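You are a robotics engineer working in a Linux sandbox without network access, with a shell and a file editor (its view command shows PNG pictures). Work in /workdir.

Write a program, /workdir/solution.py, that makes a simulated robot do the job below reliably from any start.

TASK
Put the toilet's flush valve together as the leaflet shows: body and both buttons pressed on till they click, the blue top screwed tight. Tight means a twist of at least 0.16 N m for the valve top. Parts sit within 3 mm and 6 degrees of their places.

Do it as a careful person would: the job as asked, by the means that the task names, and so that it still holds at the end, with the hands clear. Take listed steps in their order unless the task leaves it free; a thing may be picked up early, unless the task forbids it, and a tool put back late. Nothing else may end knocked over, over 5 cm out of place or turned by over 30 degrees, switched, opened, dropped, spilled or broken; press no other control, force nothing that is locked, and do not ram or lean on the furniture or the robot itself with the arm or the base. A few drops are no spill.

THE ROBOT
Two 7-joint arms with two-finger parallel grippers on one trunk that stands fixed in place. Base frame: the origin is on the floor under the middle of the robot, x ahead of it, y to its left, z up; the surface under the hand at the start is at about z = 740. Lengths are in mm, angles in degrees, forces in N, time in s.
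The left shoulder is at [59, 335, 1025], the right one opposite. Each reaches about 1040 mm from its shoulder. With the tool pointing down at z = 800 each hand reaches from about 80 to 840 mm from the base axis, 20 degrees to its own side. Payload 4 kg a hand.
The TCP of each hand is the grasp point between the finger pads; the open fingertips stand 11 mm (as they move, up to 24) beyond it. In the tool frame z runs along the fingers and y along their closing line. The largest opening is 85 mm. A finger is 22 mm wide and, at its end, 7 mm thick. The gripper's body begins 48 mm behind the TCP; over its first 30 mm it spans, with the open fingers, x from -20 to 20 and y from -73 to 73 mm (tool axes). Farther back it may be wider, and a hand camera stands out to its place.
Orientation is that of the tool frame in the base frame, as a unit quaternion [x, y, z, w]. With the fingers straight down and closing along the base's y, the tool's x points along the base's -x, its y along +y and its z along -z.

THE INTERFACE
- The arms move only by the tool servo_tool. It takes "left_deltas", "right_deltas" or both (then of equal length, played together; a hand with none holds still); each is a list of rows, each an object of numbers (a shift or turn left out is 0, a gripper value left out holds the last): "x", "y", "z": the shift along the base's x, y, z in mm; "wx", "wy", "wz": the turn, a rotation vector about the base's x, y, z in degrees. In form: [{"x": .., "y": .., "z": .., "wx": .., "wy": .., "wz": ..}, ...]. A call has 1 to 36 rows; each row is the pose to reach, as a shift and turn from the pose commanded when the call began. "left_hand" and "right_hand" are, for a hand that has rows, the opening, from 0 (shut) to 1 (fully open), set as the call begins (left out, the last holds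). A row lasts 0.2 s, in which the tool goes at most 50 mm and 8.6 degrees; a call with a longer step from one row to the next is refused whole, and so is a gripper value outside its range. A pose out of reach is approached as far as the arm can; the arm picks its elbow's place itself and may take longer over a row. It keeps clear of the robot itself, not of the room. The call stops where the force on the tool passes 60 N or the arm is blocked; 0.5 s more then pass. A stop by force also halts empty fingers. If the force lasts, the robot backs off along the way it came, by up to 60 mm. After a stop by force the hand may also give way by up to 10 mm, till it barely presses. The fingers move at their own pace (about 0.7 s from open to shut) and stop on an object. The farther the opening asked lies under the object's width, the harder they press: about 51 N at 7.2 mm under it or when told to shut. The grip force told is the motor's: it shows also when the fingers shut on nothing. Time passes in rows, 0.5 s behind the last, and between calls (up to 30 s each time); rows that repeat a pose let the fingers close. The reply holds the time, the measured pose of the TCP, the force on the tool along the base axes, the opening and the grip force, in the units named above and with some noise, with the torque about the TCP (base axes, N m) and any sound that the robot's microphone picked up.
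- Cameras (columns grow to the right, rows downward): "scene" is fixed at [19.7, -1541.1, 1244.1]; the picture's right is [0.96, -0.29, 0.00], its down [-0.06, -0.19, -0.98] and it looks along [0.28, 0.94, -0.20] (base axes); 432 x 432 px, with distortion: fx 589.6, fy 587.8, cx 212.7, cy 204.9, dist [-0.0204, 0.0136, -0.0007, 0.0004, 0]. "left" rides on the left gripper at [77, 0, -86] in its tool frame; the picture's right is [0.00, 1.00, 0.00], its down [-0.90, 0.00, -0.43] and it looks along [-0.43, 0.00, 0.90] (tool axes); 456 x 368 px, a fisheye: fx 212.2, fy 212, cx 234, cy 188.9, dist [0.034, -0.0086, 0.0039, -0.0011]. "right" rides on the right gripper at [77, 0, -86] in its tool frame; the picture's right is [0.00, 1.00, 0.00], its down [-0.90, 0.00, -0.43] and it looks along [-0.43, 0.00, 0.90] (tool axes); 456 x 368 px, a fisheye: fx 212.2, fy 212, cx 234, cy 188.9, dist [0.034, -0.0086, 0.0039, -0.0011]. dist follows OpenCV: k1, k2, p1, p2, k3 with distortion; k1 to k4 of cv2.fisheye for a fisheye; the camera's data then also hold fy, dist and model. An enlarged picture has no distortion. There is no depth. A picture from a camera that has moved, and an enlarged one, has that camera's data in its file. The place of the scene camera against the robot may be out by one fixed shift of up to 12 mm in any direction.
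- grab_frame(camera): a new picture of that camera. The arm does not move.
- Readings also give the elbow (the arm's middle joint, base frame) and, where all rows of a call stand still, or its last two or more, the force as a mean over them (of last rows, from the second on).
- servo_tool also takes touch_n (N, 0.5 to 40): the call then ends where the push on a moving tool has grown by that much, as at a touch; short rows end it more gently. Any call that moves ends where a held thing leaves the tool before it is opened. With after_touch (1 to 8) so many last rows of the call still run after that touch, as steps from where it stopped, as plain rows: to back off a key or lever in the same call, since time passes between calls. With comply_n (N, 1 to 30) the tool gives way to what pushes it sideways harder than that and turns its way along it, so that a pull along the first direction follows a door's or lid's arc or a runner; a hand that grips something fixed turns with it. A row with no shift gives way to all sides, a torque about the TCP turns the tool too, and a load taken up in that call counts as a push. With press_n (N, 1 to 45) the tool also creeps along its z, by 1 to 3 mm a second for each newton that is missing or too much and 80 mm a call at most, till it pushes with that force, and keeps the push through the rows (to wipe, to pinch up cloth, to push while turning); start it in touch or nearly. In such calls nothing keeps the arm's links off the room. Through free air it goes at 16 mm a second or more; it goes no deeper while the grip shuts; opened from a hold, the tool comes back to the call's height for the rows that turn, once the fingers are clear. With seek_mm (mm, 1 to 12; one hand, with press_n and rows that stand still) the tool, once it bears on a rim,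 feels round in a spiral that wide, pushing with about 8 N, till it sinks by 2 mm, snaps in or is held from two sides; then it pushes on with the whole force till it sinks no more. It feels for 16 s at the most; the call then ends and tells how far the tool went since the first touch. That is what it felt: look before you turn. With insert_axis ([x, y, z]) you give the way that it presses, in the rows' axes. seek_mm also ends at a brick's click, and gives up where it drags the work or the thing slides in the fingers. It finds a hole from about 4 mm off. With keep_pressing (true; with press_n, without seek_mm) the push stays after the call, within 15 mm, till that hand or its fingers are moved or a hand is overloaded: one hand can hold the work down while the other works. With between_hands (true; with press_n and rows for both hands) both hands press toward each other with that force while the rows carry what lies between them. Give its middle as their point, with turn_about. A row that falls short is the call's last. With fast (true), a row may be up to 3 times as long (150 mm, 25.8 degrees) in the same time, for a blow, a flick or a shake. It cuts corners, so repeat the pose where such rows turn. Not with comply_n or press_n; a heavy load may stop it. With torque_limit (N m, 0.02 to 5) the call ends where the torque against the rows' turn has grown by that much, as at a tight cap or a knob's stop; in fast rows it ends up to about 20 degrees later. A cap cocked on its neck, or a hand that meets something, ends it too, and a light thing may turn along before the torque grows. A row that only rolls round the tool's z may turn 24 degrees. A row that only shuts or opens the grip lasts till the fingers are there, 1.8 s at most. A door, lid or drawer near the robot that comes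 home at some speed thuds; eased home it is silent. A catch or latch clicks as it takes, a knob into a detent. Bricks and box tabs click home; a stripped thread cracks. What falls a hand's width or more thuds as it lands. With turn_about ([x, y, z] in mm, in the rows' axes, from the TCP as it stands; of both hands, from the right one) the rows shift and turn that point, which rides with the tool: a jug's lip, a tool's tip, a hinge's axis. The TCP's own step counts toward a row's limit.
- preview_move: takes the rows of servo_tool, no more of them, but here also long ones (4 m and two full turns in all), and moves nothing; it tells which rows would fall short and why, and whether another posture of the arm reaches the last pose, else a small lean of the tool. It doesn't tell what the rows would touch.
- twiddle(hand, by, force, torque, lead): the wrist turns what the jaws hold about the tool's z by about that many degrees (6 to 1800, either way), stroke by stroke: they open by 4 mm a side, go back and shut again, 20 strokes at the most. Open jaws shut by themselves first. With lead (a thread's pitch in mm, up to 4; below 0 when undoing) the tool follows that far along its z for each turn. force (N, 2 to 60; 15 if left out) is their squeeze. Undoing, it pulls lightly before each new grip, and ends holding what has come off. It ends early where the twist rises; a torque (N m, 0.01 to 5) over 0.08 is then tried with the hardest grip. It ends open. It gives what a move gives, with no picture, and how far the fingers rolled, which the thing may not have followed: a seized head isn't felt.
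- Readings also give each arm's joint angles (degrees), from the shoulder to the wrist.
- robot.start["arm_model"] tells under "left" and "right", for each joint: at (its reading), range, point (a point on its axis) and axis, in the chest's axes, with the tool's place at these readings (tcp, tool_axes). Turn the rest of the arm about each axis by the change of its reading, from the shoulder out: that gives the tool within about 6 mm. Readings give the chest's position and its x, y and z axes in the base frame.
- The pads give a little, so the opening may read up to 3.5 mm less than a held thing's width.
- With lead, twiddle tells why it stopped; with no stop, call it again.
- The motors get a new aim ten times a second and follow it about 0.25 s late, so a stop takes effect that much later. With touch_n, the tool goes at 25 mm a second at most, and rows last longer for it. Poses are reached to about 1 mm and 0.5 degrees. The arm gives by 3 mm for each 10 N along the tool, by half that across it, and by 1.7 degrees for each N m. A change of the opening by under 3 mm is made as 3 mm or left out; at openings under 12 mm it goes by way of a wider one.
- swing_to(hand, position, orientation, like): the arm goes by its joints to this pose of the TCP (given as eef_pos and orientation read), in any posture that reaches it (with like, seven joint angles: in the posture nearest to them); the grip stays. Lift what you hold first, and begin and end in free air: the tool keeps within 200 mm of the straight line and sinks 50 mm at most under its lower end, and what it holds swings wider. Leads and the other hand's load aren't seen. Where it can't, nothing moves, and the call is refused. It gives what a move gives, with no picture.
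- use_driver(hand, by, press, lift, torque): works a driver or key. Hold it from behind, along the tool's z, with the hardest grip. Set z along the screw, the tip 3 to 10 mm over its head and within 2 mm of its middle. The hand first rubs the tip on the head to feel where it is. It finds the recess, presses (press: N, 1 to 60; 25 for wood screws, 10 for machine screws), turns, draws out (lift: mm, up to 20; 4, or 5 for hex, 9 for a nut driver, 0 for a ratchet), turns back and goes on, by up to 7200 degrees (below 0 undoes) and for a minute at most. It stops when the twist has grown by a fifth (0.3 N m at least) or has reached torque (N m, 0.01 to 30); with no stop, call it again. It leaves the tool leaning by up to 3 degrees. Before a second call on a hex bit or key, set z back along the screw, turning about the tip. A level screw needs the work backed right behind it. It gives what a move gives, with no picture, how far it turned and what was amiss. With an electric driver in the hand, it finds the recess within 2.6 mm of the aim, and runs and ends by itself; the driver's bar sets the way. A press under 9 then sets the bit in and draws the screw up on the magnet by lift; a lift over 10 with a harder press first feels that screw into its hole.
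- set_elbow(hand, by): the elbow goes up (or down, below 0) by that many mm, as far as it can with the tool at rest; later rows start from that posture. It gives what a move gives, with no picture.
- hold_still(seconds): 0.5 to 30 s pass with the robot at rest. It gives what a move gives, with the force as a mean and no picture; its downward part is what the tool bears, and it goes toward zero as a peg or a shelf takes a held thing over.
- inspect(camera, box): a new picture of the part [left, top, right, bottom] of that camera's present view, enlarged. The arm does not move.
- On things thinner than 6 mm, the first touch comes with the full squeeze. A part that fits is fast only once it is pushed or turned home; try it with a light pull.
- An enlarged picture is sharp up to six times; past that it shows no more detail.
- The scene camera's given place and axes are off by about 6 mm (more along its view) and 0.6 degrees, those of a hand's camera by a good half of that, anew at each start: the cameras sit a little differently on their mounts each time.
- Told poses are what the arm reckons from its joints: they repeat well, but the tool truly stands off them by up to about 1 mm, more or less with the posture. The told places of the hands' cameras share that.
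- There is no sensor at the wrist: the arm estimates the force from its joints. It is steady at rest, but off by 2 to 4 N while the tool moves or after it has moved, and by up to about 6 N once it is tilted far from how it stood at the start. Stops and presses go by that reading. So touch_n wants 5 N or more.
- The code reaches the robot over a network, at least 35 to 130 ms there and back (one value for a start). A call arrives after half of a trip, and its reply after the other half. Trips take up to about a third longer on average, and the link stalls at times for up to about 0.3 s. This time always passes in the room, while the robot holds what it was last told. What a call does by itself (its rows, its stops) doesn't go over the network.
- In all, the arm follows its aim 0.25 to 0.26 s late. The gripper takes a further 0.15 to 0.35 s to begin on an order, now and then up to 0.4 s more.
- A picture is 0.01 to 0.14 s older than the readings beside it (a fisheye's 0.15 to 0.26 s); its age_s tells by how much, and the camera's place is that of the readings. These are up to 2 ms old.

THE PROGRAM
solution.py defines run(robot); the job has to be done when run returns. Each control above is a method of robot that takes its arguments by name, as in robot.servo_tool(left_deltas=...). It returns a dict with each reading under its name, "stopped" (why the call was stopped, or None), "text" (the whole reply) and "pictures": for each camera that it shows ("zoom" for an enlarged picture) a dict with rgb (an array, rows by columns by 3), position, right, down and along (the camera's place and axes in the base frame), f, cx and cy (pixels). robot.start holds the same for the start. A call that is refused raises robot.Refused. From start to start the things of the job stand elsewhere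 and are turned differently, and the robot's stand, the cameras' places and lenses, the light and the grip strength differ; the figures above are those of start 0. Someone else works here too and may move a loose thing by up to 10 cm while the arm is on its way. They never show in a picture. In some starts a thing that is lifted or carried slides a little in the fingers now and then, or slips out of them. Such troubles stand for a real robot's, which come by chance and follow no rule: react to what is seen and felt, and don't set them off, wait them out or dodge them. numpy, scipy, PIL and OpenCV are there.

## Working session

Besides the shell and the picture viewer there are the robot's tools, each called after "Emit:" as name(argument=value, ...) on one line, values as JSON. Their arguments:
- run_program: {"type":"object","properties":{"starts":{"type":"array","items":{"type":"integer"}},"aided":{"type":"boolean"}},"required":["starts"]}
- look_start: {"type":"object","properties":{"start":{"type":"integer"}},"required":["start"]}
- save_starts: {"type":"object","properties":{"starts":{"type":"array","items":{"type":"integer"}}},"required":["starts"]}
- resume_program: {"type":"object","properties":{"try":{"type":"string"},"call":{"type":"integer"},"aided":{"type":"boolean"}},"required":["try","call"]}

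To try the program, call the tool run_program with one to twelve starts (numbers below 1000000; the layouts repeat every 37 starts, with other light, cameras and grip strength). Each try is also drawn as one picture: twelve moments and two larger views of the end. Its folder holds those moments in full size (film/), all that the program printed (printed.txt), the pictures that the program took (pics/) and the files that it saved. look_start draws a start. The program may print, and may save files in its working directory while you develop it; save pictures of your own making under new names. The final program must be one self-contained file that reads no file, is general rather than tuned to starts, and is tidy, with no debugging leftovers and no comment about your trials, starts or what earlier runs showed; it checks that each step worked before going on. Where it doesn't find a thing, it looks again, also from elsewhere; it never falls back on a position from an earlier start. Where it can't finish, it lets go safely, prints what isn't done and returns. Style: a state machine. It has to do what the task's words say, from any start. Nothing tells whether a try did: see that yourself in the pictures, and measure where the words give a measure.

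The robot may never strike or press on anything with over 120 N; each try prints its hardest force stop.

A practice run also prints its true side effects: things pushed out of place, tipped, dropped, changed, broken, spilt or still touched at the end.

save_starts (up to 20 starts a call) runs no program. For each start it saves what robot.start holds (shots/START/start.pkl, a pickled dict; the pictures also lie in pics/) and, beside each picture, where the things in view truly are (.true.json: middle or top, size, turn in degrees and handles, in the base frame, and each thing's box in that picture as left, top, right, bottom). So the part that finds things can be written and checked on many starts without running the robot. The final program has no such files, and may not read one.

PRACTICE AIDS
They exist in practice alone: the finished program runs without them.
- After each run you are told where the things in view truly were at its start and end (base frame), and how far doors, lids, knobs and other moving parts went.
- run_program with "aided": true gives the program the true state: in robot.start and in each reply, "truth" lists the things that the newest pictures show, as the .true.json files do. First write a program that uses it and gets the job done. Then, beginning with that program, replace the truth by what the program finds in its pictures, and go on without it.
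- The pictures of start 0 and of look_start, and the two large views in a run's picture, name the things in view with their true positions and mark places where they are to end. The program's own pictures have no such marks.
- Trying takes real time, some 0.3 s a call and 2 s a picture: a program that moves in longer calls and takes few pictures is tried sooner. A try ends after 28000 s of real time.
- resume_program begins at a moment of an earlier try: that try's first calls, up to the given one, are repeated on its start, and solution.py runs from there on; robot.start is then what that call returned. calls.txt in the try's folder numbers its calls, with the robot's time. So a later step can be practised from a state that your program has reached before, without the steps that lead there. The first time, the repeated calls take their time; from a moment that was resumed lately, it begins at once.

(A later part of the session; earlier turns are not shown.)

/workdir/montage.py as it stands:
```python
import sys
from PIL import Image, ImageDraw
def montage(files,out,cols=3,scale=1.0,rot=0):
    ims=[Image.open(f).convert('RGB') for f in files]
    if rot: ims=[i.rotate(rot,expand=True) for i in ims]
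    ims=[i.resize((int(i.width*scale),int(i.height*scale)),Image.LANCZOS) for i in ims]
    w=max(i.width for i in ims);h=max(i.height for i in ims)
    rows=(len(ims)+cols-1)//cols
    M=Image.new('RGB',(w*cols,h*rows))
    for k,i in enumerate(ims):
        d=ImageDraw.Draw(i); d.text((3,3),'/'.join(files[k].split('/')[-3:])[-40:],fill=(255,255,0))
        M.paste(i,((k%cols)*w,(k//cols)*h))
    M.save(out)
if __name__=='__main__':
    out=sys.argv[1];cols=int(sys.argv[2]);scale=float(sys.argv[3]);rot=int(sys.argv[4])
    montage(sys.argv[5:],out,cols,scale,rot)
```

View /workdir/m.png

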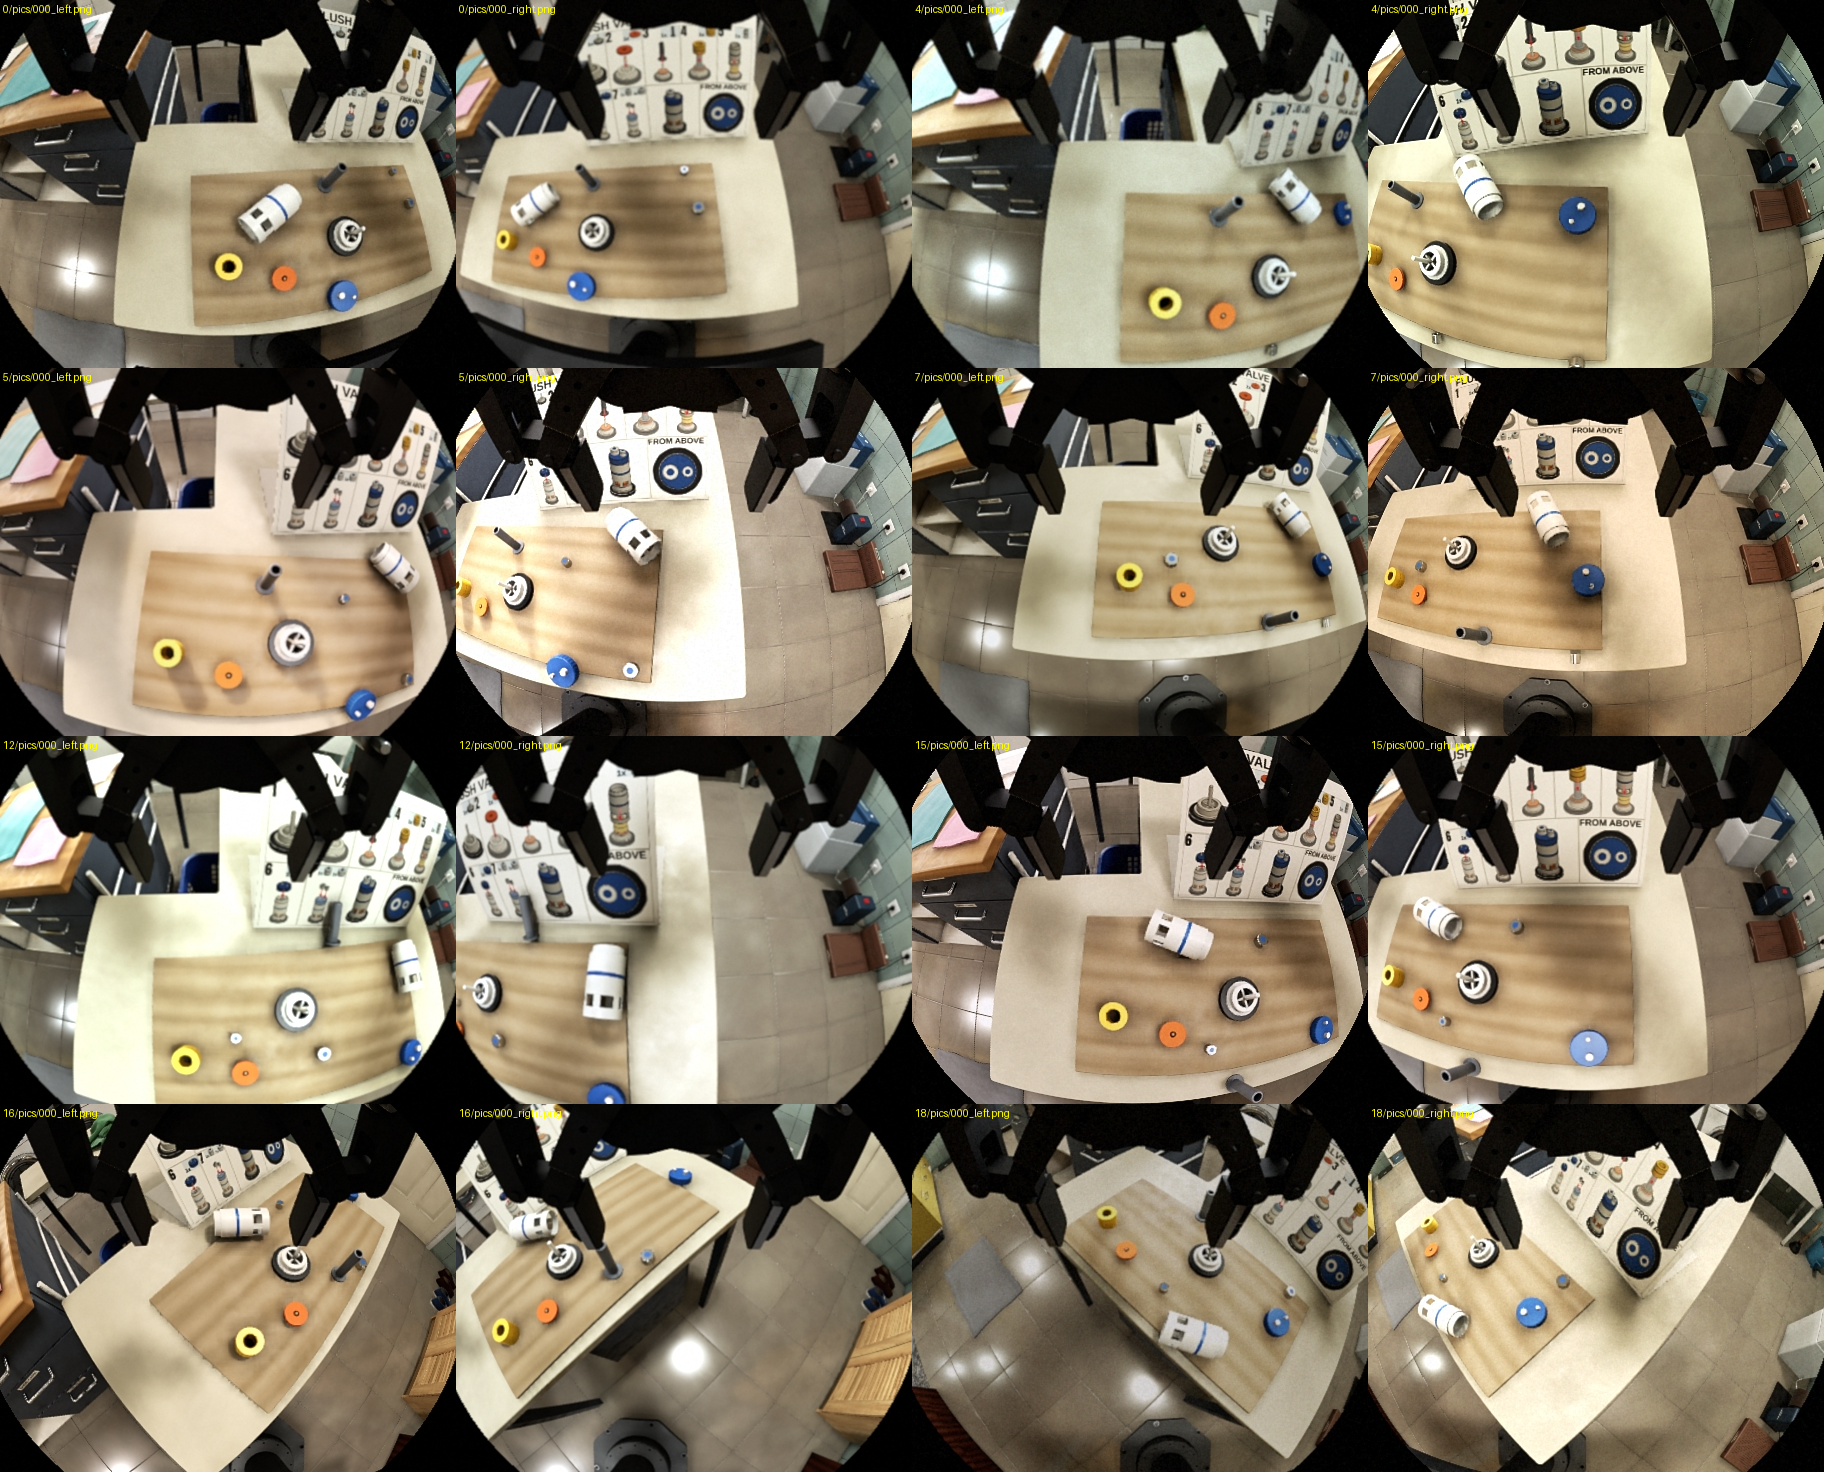

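View /workdir/m2.png

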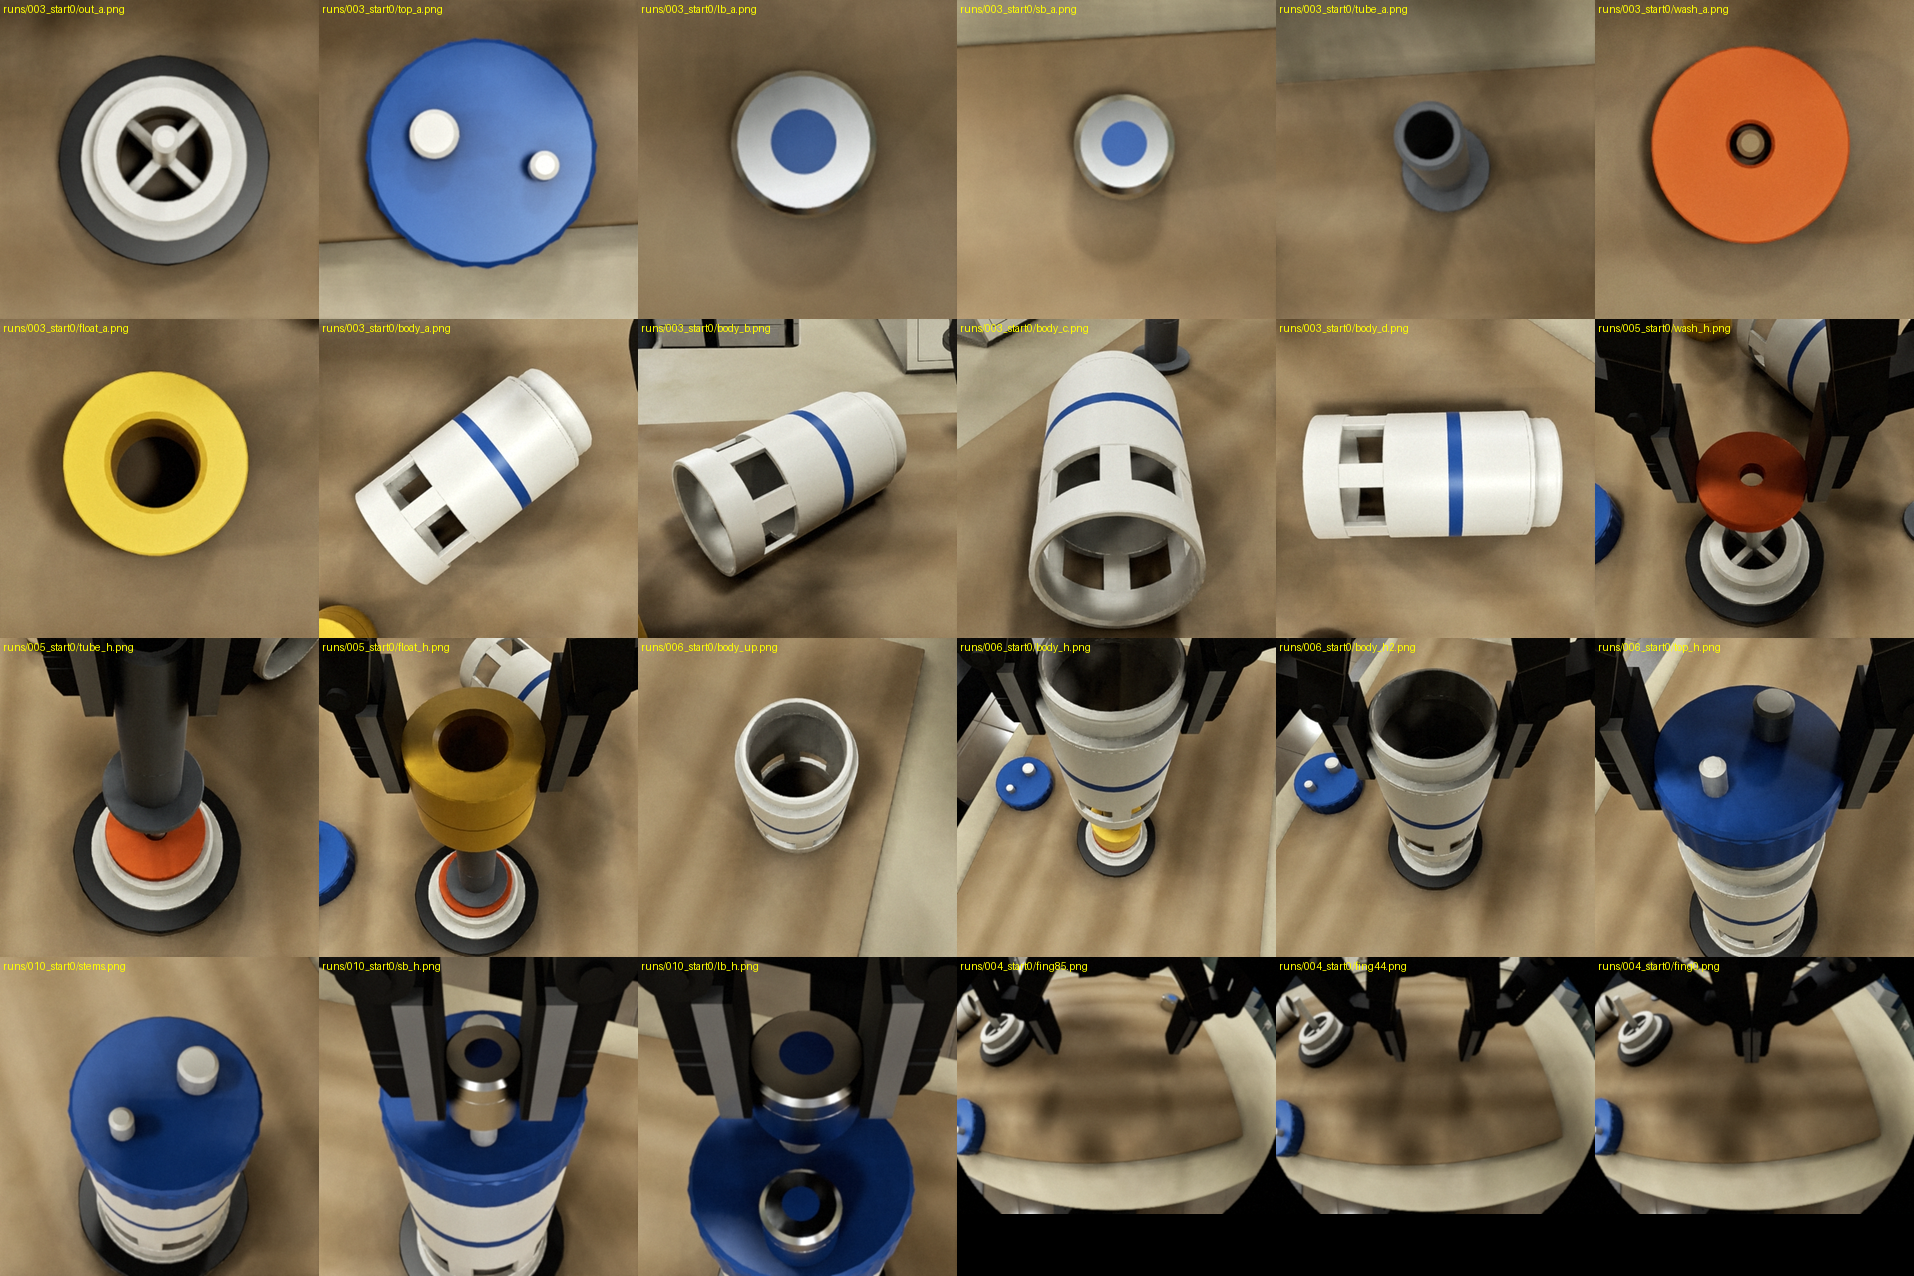

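```bash
cd /workdir && ls runs/010_start0 runs/010_start0/pics | head -60; head -c 1500 runs/010_start0/calls.txt; echo; cat runs/010_start0/pics/$(ls runs/010_start0/pics | grep zoom.json | head -1); cat > truth.py <<'E'
import json,glob,numpy as np,pickle
SHORT={'valve outlet':'outlet','outlet washer':'washer','lift tube':'tube','ring float':'float','valve body':'body','valve top':'top','large flush button':'large button','small flush button':'small button','flush valve board':'board','flush valve leaflet':'leaflet'}
def truth(n):
    T={}
    for f in glob.glob(f'shots/{n}/pics/*true.json'):
        for t in json.load(open(f))['things']: T[SHORT.get(t['name'],t['name'])]=t
    return T
def start(n): return pickle.load(open(f'shots/{n}/start.pkl','rb'))
if __name__=='__main__':
  for n in range(20):
    T=truth(n);b=T['board'];l=T['leaflet'];a=np.radians(b['yaw']+90);R=np.array([[np.cos(a),np.sin(a)],[-np.sin(a),np.cos(a)]])
    f=lambda k:(R@(np.array(T[k]['centre'][:2])-b['centre'][:2])).round().astype(int).tolist() if k in T else None
    print(n,b['centre'][:2],b['yaw'],'leaf',f('leaflet'),l['yaw']-b['yaw'],l['size'],*[f'{k[:3]}{f(k)}'+(f"/{T[k]['tilt']}" if k in T and T[k]['tilt'] else '') for k in ['outlet','washer','float','tube','body','top','large button','small button']],[k for k in T if k not in SHORT.values()])
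E
python3 truth.py
```

```text
runs/010_start0:
calls.txt
film
film.png
lb_h.pkl
lb_h.png
lb_p.pkl
lb_p.png
lb_r.pkl
lb_r.png
lb_t.pkl
lb_t.png
pics
printed.txt
sb_h.pkl
sb_h.png
sb_p.pkl
sb_p.png
sb_r.pkl
sb_r.png
sb_t.pkl
sb_t.png
solution.py
stems.pkl
stems.png

runs/010_start0/pics:
158_zoom.json
158_zoom.png
159_left.json
159_left.png
160_right.json
160_right.png
169_zoom.json
169_zoom.png
170_right.json
170_right.png
176_zoom.json
176_zoom.png
179_zoom.json
179_zoom.png
182_zoom.json
182_zoom.png
183_right.json
183_right.png
191_zoom.json
191_zoom.png
192_right.json
192_right.png
198_zoom.json
198_zoom.png
200_zoom.json
200_zoom.png
204_zoom.json
204_zoom.png
205_right.json
205_right.png
212_zoom.json
212_zoom.png
213_right.json
1 2.4 s servo_tool
2 2.5 s inspect
3 5.8 s servo_tool
4 6.0 s inspect
5 7.3 s servo_tool
6 8.8 s servo_tool
7 11.2 s servo_tool
8 11.4 s inspect
9 13.0 s servo_tool
10 14.2 s servo_tool
11 15.8 s servo_tool
12 15.9 s inspect
13 19.1 s servo_tool
14 21.8 s servo_tool
15 23.4 s servo_tool
16 23.6 s grab_frame
17 23.7 s inspect
18 25.4 s servo_tool
19 26.7 s servo_tool
20 28.9 s servo_tool
21 29.0 s inspect
22 30.6 s servo_tool
23 31.9 s servo_tool
24 33.3 s servo_tool
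25 33.5 s inspect
26 36.6 s servo_tool
27 39.0 s servo_tool
28 40.2 s servo_tool
29 40.4 s grab_frame
30 40.5 s inspect
31 42.7 s servo_tool
32 44.1 s servo_tool
33 46.8 s servo_tool
34 46.9 s inspect
35 48.5 s servo_tool
36 49.9 s servo_tool
37 52.0 s servo_tool
38 52.1 s inspect
39 56.9 s servo_tool
40 59.3 s servo_tool
41 60.7 s servo_tool
42 60.9 s grab_frame
43 61.0 s inspect
44 63.2 s servo_tool
45 64.6 s servo_tool
46 67.2 s servo_tool
47 67.4 s inspect
48 69.2 s servo_tool
49 69.3 s grab_frame
50 69.4 s grab_frame
51 69.5 s grab_frame
52 70.7 s hold_still
53 73.9 s servo_tool
54 74.0 s inspect
55 75.4 s servo_tool
56 77.5 s servo_tool
57 79.7 s servo_tool
58 80.9 s servo_tool
59 81.1 s grab_frame
60 82.7 s servo_tool
61 85.3 s servo_tool
62 85.5 s inspect
63 87.2 s servo_tool
64 89.8 s servo_tool
65 90.0 s inspect
66 91.7 s servo_tool
67 93.5 s servo_tool
68 93.6 s inspect
69 96.0 s servo_tool
70 96.1 s inspect
71 100.0 s servo_tool
72 101.8 s servo_tool
73 103.6 s servo_tool
74 105.5 s servo_tool
75 107.3
{"position": [435.1, -42.1, 970.8], "right": [-0.9946, 0.103, 0.0084], "down": [0.0964, 0.8966, 0.4321], "along": [0.0371, 0.4306, -0.9017], "f": 487.6, "cx": 224.9, "cy": 210.1, "age_s": 0.188}0 [450.0, 55.0] -87.0 leaf [315, -176] 1.0 [420.0, 193.0, 265.0] out[-10, -20] was[-71, 120] flo[-41, 215] tub[104, 0] bod[48, 134]/90 top[-124, 7] lar[35, -235] sma[123, -212] []
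1 [560.0, -98.0] -92.0 leaf [324, -142] 10.0 [420.0, 193.0, 265.0] out[-24, -61] was[-70, 120] flo[-41, 215] tub[-133, -12] bod[128, 96]/90 top[13, -267] lar[140, -110] sma[-12, 128] []Traceback (most recent call last):
  File "/workdir/truth.py", line 11, in <module>
    T=truth(n);b=T['board'];l=T['leaflet'];a=np.radians(b['yaw']+90);R=np.array([[np.cos(a),np.sin(a)],[-np.sin(a),np.cos(a)]])
                              ~^^^^^^^^^^^
KeyError: 'leaflet'
```

```bash
cd /workdir && python3 montage.py m.png 5 0.85 180 runs/004_start0/{out,top,lb,sb,tube}_s.png runs/004_start0/{out,top,lb,sb,tube}_u.png runs/003_start0/{out,top,lb,sb,tube}_b.png runs/004_start0/hand_{a,a2,b,b2}.png runs/003_start0/leaf0.png; cat e3.py | head -60
```

```text
def run(robot):
    x=X(robot); h='left'
    T={k:np.array(v['centre']) for k,v in x.truth.items()}
    x.move('right',[330,-420,1050],tool(-60,0))
    x.zoom('scene',[330,-420,1200],260,'arm_r')
    x.move(h,[400,200,950],tool(90,0))
    x.zoom('scene',[400,200,1100],220,'arm_l')
    O=T['valve outlet']; R=tool(90,0)
    def at(c,z): return np.array([c[0],c[1],z])
    for n,k,w,hz,z0,z1,ztop,rad,sq in [('outlet washer','wash',44,0.5,756,778,820,35,3),('lift tube','tube',19,62,748,784,820,55,7),('ring float','float',44,18,748,787,868,40,3)]:
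        c=T[n]; e=ext(w)+hz
        x.move(h,at(c,900),R,op=w+16)
        x.move(h,at(c,z0+e),R); x.grip(h,w-sq)
        x.zoom(h,at(c,z0+x.truth[n]['size'][2]/2),rad,k+'_g')
        x.move(h,at(c,z0+e+20),R,step=10)
        x.move(h,at(c,ztop+e+25),R)
        x.move(h,at(O,ztop+e+8),R)
        x.zoom(h,at(O,ztop+5),55,k+'_h')
        r=x.move(h,at(O,z1+e-3),R,step=5,touch_n=6); show(r,h)
        x.grip(h,w+12)
        x.move(h,at(O,940),R); tell(x,h,n,'valve outlet'); x.zoom(h,at(O,800),70,k+'_p')
    # body
    c=T['valve body']; a=Rz(-53)@[1,0,0]
    phi=20
    Rg=Rz(-53)@Ry(phi)@Rz(180)@DOWN
    print(Rg[:,2],Rg[:,0])
    g=c+a*15-Rg[:,2]*7
    x.move(h,g-Rg[:,2]*130,Rg,op=80)
    x.move(h,g,Rg); r=x.grip(h,0); show(r,h)
    x.zoom(h,c,80,'body_g')
    x.move(h,g+[0,0,150],Rg)
    S=np.array([520,200,748.])
    Q=Rz(-53)@Ry(-90)@Rz(53)
    for yaw in (0,-30,-60,-90,-120,30,60,90):
        R2=Rz(yaw)@Q@Rg
        w1=Rot.from_matrix(Q).as_rotvec(degrees=True); w2=Rot.from_matrix(Rz(yaw)@Q).as_rotvec(degrees=True)
        print(yaw,R2[:,2].round(2),R2[:,0].round(2),robot.preview_move(left_deltas=[dict(wx=w2[0],wy=w2[1],wz=w2[2]),dict(z=-100,wx=w2[0],wy=w2[1],wz=w2[2])])['text'])
```

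View /workdir/m.png

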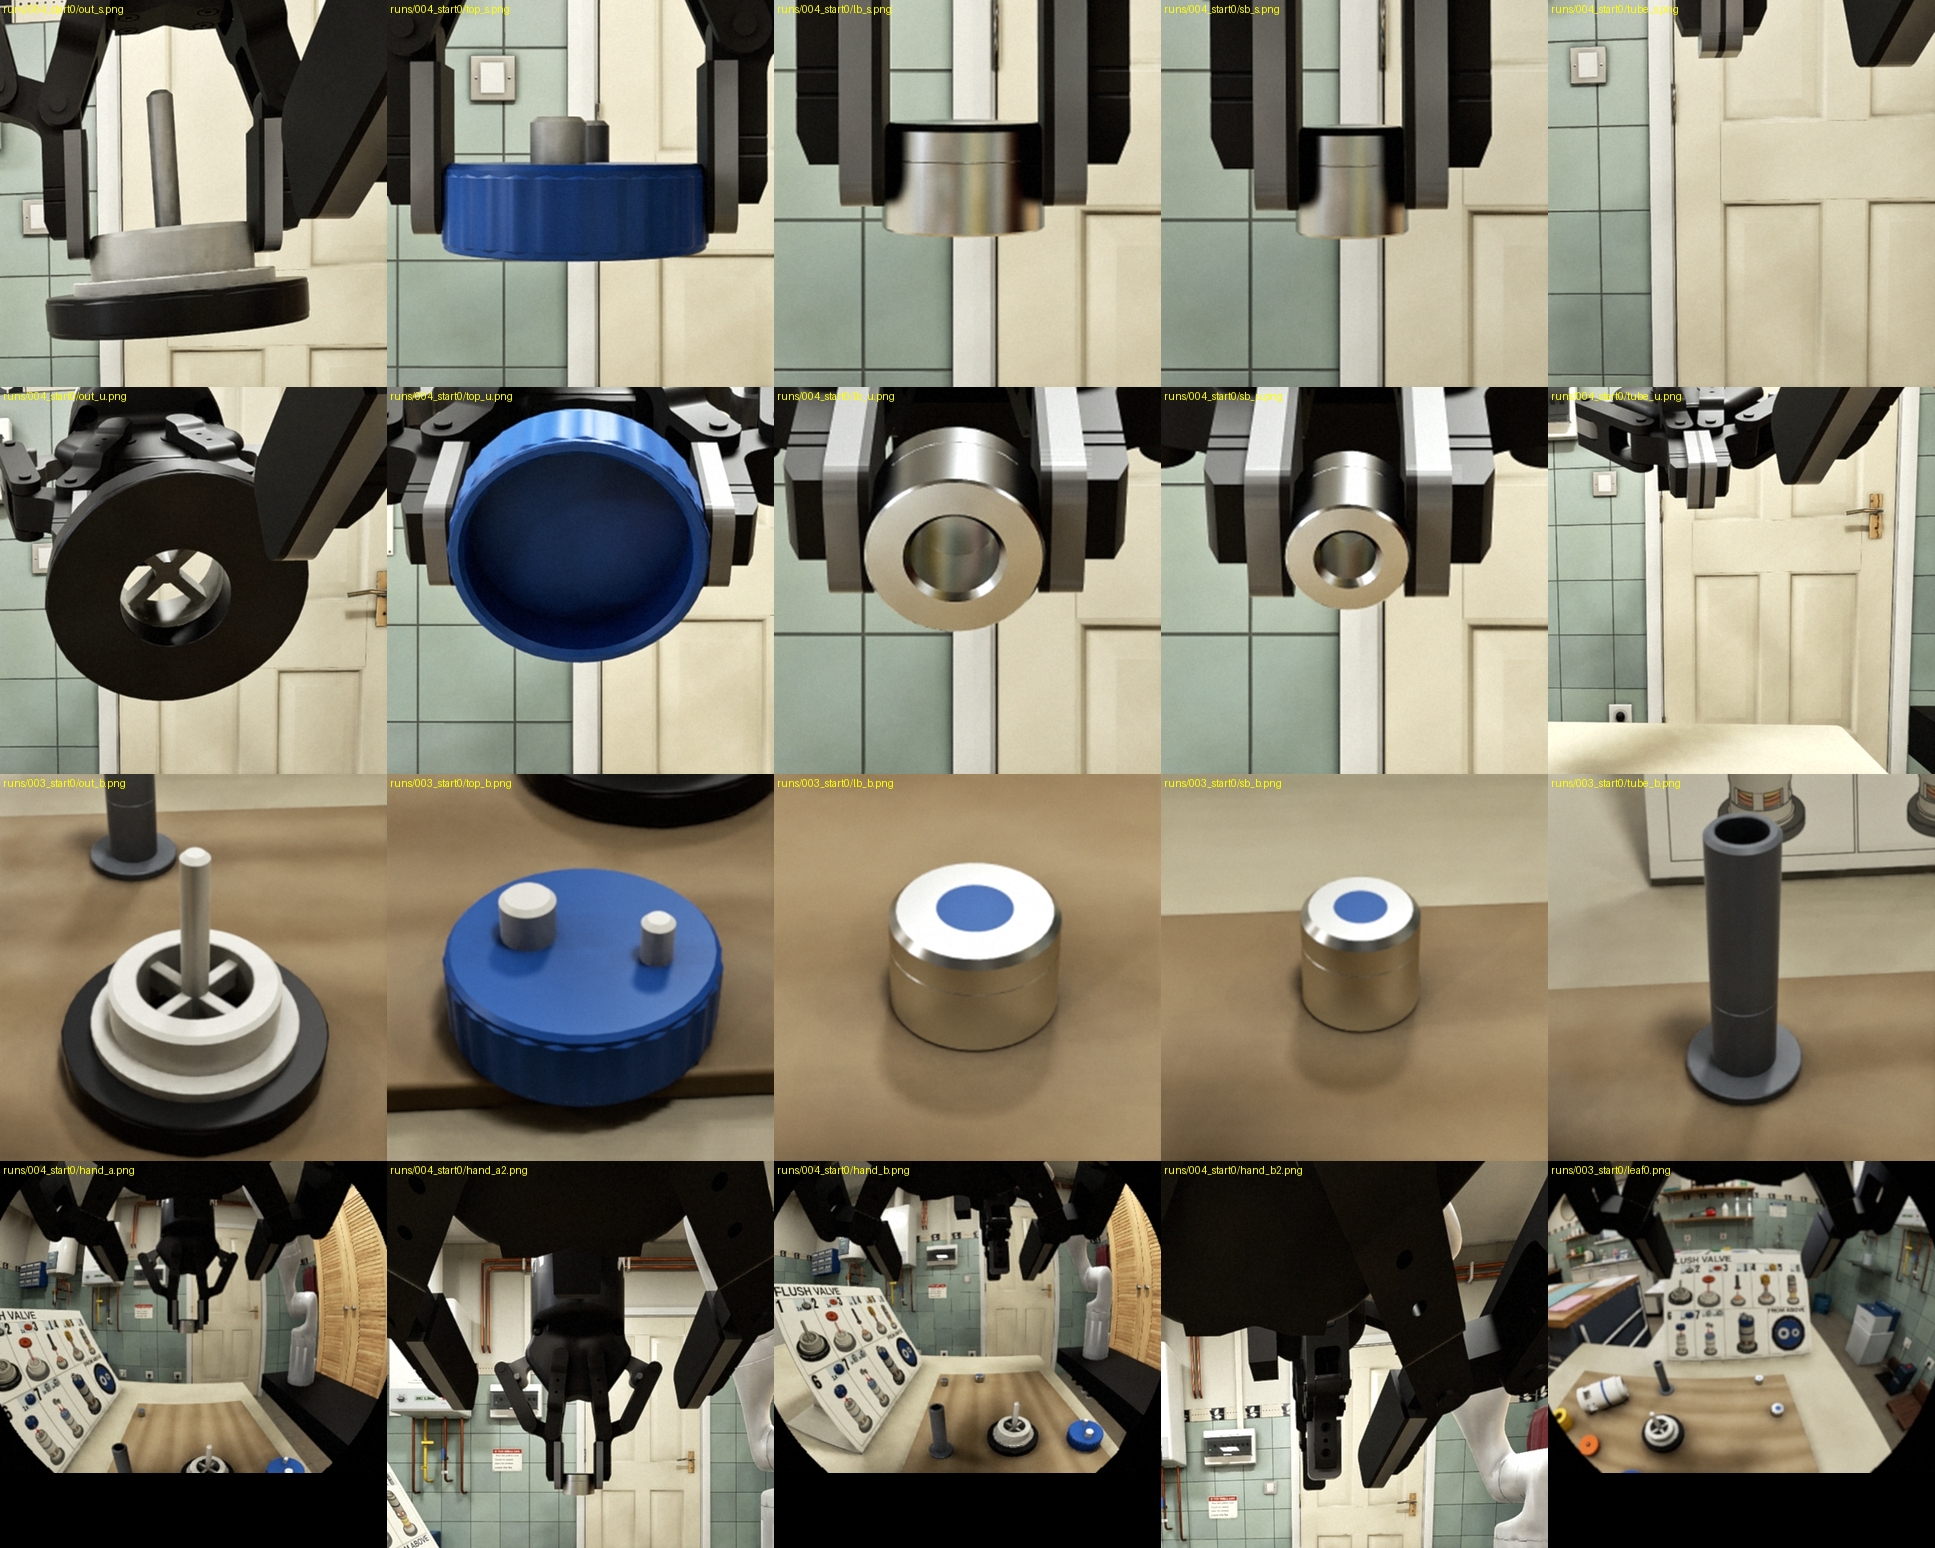

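```bash
cd /workdir && sed -i "s/l=T\['leaflet'\]/l=T.get('leaflet',dict(yaw=np.nan,size=0))/; s/,l\['size'\],/,/" truth.py && python3 truth.py; python3 montage.py m.png 3 1.3 180 runs/003_start0/leaf{0,1,2,3,4}.png runs/003_start0/body_d.png
```

```text
0 [450.0, 55.0] -87.0 leaf [315, -176] 1.0 out[-10, -20] was[-71, 120] flo[-41, 215] tub[104, 0] bod[48, 134]/90 top[-124, 7] lar[35, -235] sma[123, -212] []
1 [560.0, -98.0] -92.0 leaf [324, -142] 10.0 out[-24, -61] was[-70, 120] flo[-41, 215] tub[-133, -12] bod[128, 96]/90 top[13, -267] lar[140, -110] sma[-12, 128] []
2 [549.0, -89.0] -93.0 leaf None nan out[4, 19] was[-69, 121] flo[-39, 215] tub[64, -92] bod[-15, -198]/90 top[-121, 6] lar[-122, 97] sma[93, 56] []
3 [509.0, 57.0] -90.0 leaf None nan out[7, -31] was[-70, 121] flo[-39, 215] tub[109, -5] bod[103, -159]/90 top[-53, -169] lar[-168, -162] sma[-73, -8] []
4 [456.0, 116.0] -91.0 leaf [332, -148] 9.0 out[-16, 19] was[-69, 120] flo[-39, 215] tub[100, 113] bod[125, -55]/90 top[87, -231] lar[-154, -236]/32 sma[-158, 13]/90 []
5 [513.0, -59.0] -93.0 leaf [308, -156] 6.0 out[-17, 16] was[-70, 119] flo[-41, 214] tub[86, 61] bod[115, -225]/90 top[-150, -124]/16 lar[-123, -248] sma[57, -92] []
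6 [520.0, 104.0] -93.0 leaf [316, -109] 0.0 out[-6, 29] was[-70, 119] flo[-41, 214] tub[130, -77] bod[-2, -109]/90 top[-127, -11] lar[-109, -214] sma[-129, -117] []
7 [555.0, 45.0] -90.0 leaf [323, -135] 0.0 out[37, 28] was[-70, 120] flo[-40, 215] tub[-133, -59] bod[103, -172]/90 top[-19, -255] lar[-2, 137] sma[-160, -233]/90 []
8 [506.0, -67.0] -91.0 leaf [333, -98] -3.0 out[3, 35] was[-71, 119] flo[-42, 214] tub[86, -10] bod[102, -97]/90 top[61, -217] lar[-52, -67] sma[-133, -172] []
9 [555.0, -5.0] -90.0 leaf None nan out[38, -61] was[-70, 120] flo[-40, 215] tub[16, 79] bod[-80, 0]/90 top[-13, -152] lar[-171, -60] sma[-103, -321] ['filter housing']
10 [505.0, 106.0] -92.0 leaf None nan out[25, 0] was[-69, 121] flo[-39, 216] tub[-98, 28] bod[-83, -149]/90 top[-25, -294]/12 lar[-44, -2] sma[23, -81] []
11 [508.0, -4.0] -86.0 leaf [288, -209] 0.0 out[-3, 8] was[-70, 119] flo[-40, 214] tub[119, 73] bod[-109, -265]/90 top[74, -90] lar[-144, -74] sma[11, 80] []
12 [396.0, 28.0] -87.0 leaf [282, -132] -4.0 out[32, 21] was[-70, 121] flo[-39, 215] tub[184, -79]/48 bod[69, -252]/90 top[-124, -244] lar[-58, -21] sma[-5, 133] []
13 [511.0, -59.0] -91.0 leaf None nan out[-2, -12] was[-69, 121] flo[-39, 215] tub[-136, -49] bod[32, -162]/90 top[129, 62] lar[-155, 43]/23 sma[110, -192] []
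14 [468.0, -34.0] -89.0 leaf [278, -166] 4.0 out[-40, -29] was[-71, 119] flo[-41, 215] tub[96, -8] bod[1, -236]/90 top[55, 62] lar[-137, -107] sma[37, 128] []
15 [468.0, -27.0] -91.0 leaf [284, -102] 0.0 out[-18, -5] was[-70, 121] flo[-39, 215] tub[-178, 1] bod[96, 108]/90 top[-113, -206] lar[91, -68] sma[-101, 55] []
16 [671.0, 22.0] -43.0 leaf None nan out[-3, 37] was[-69, 120] flo[-39, 215] tub[-96, -21] bod[126, 44]/90 top[-5, -305]/9 lar[-127, -81] sma[107, -83] []
17 [399.0, -58.0] -88.0 leaf [313, -136] -3.0 out[35, 20] was[-69, 120] flo[-39, 215] tub[-136, -110] bod[122, -165]/90 top[-10, -301]/10 lar[124, 11] sma[92, -66] []
18 [657.0, 44.0] -135.0 leaf [346, -161] -11.0 out[38, -14] was[-71, 120] flo[-40, 216] tub[141, 69] bod[-117, -94]/90 top[34, -216] lar[123, -209] sma[-78, 8] []
19 [451.0, 35.0] -86.0 leaf None nan out[-34, -24] was[-70, 120] flo[-39, 215] tub[127, 26] bod[101, 126]/90 top[-153, -64]/14 lar[-139, 56] sma[-31, -217] []
```

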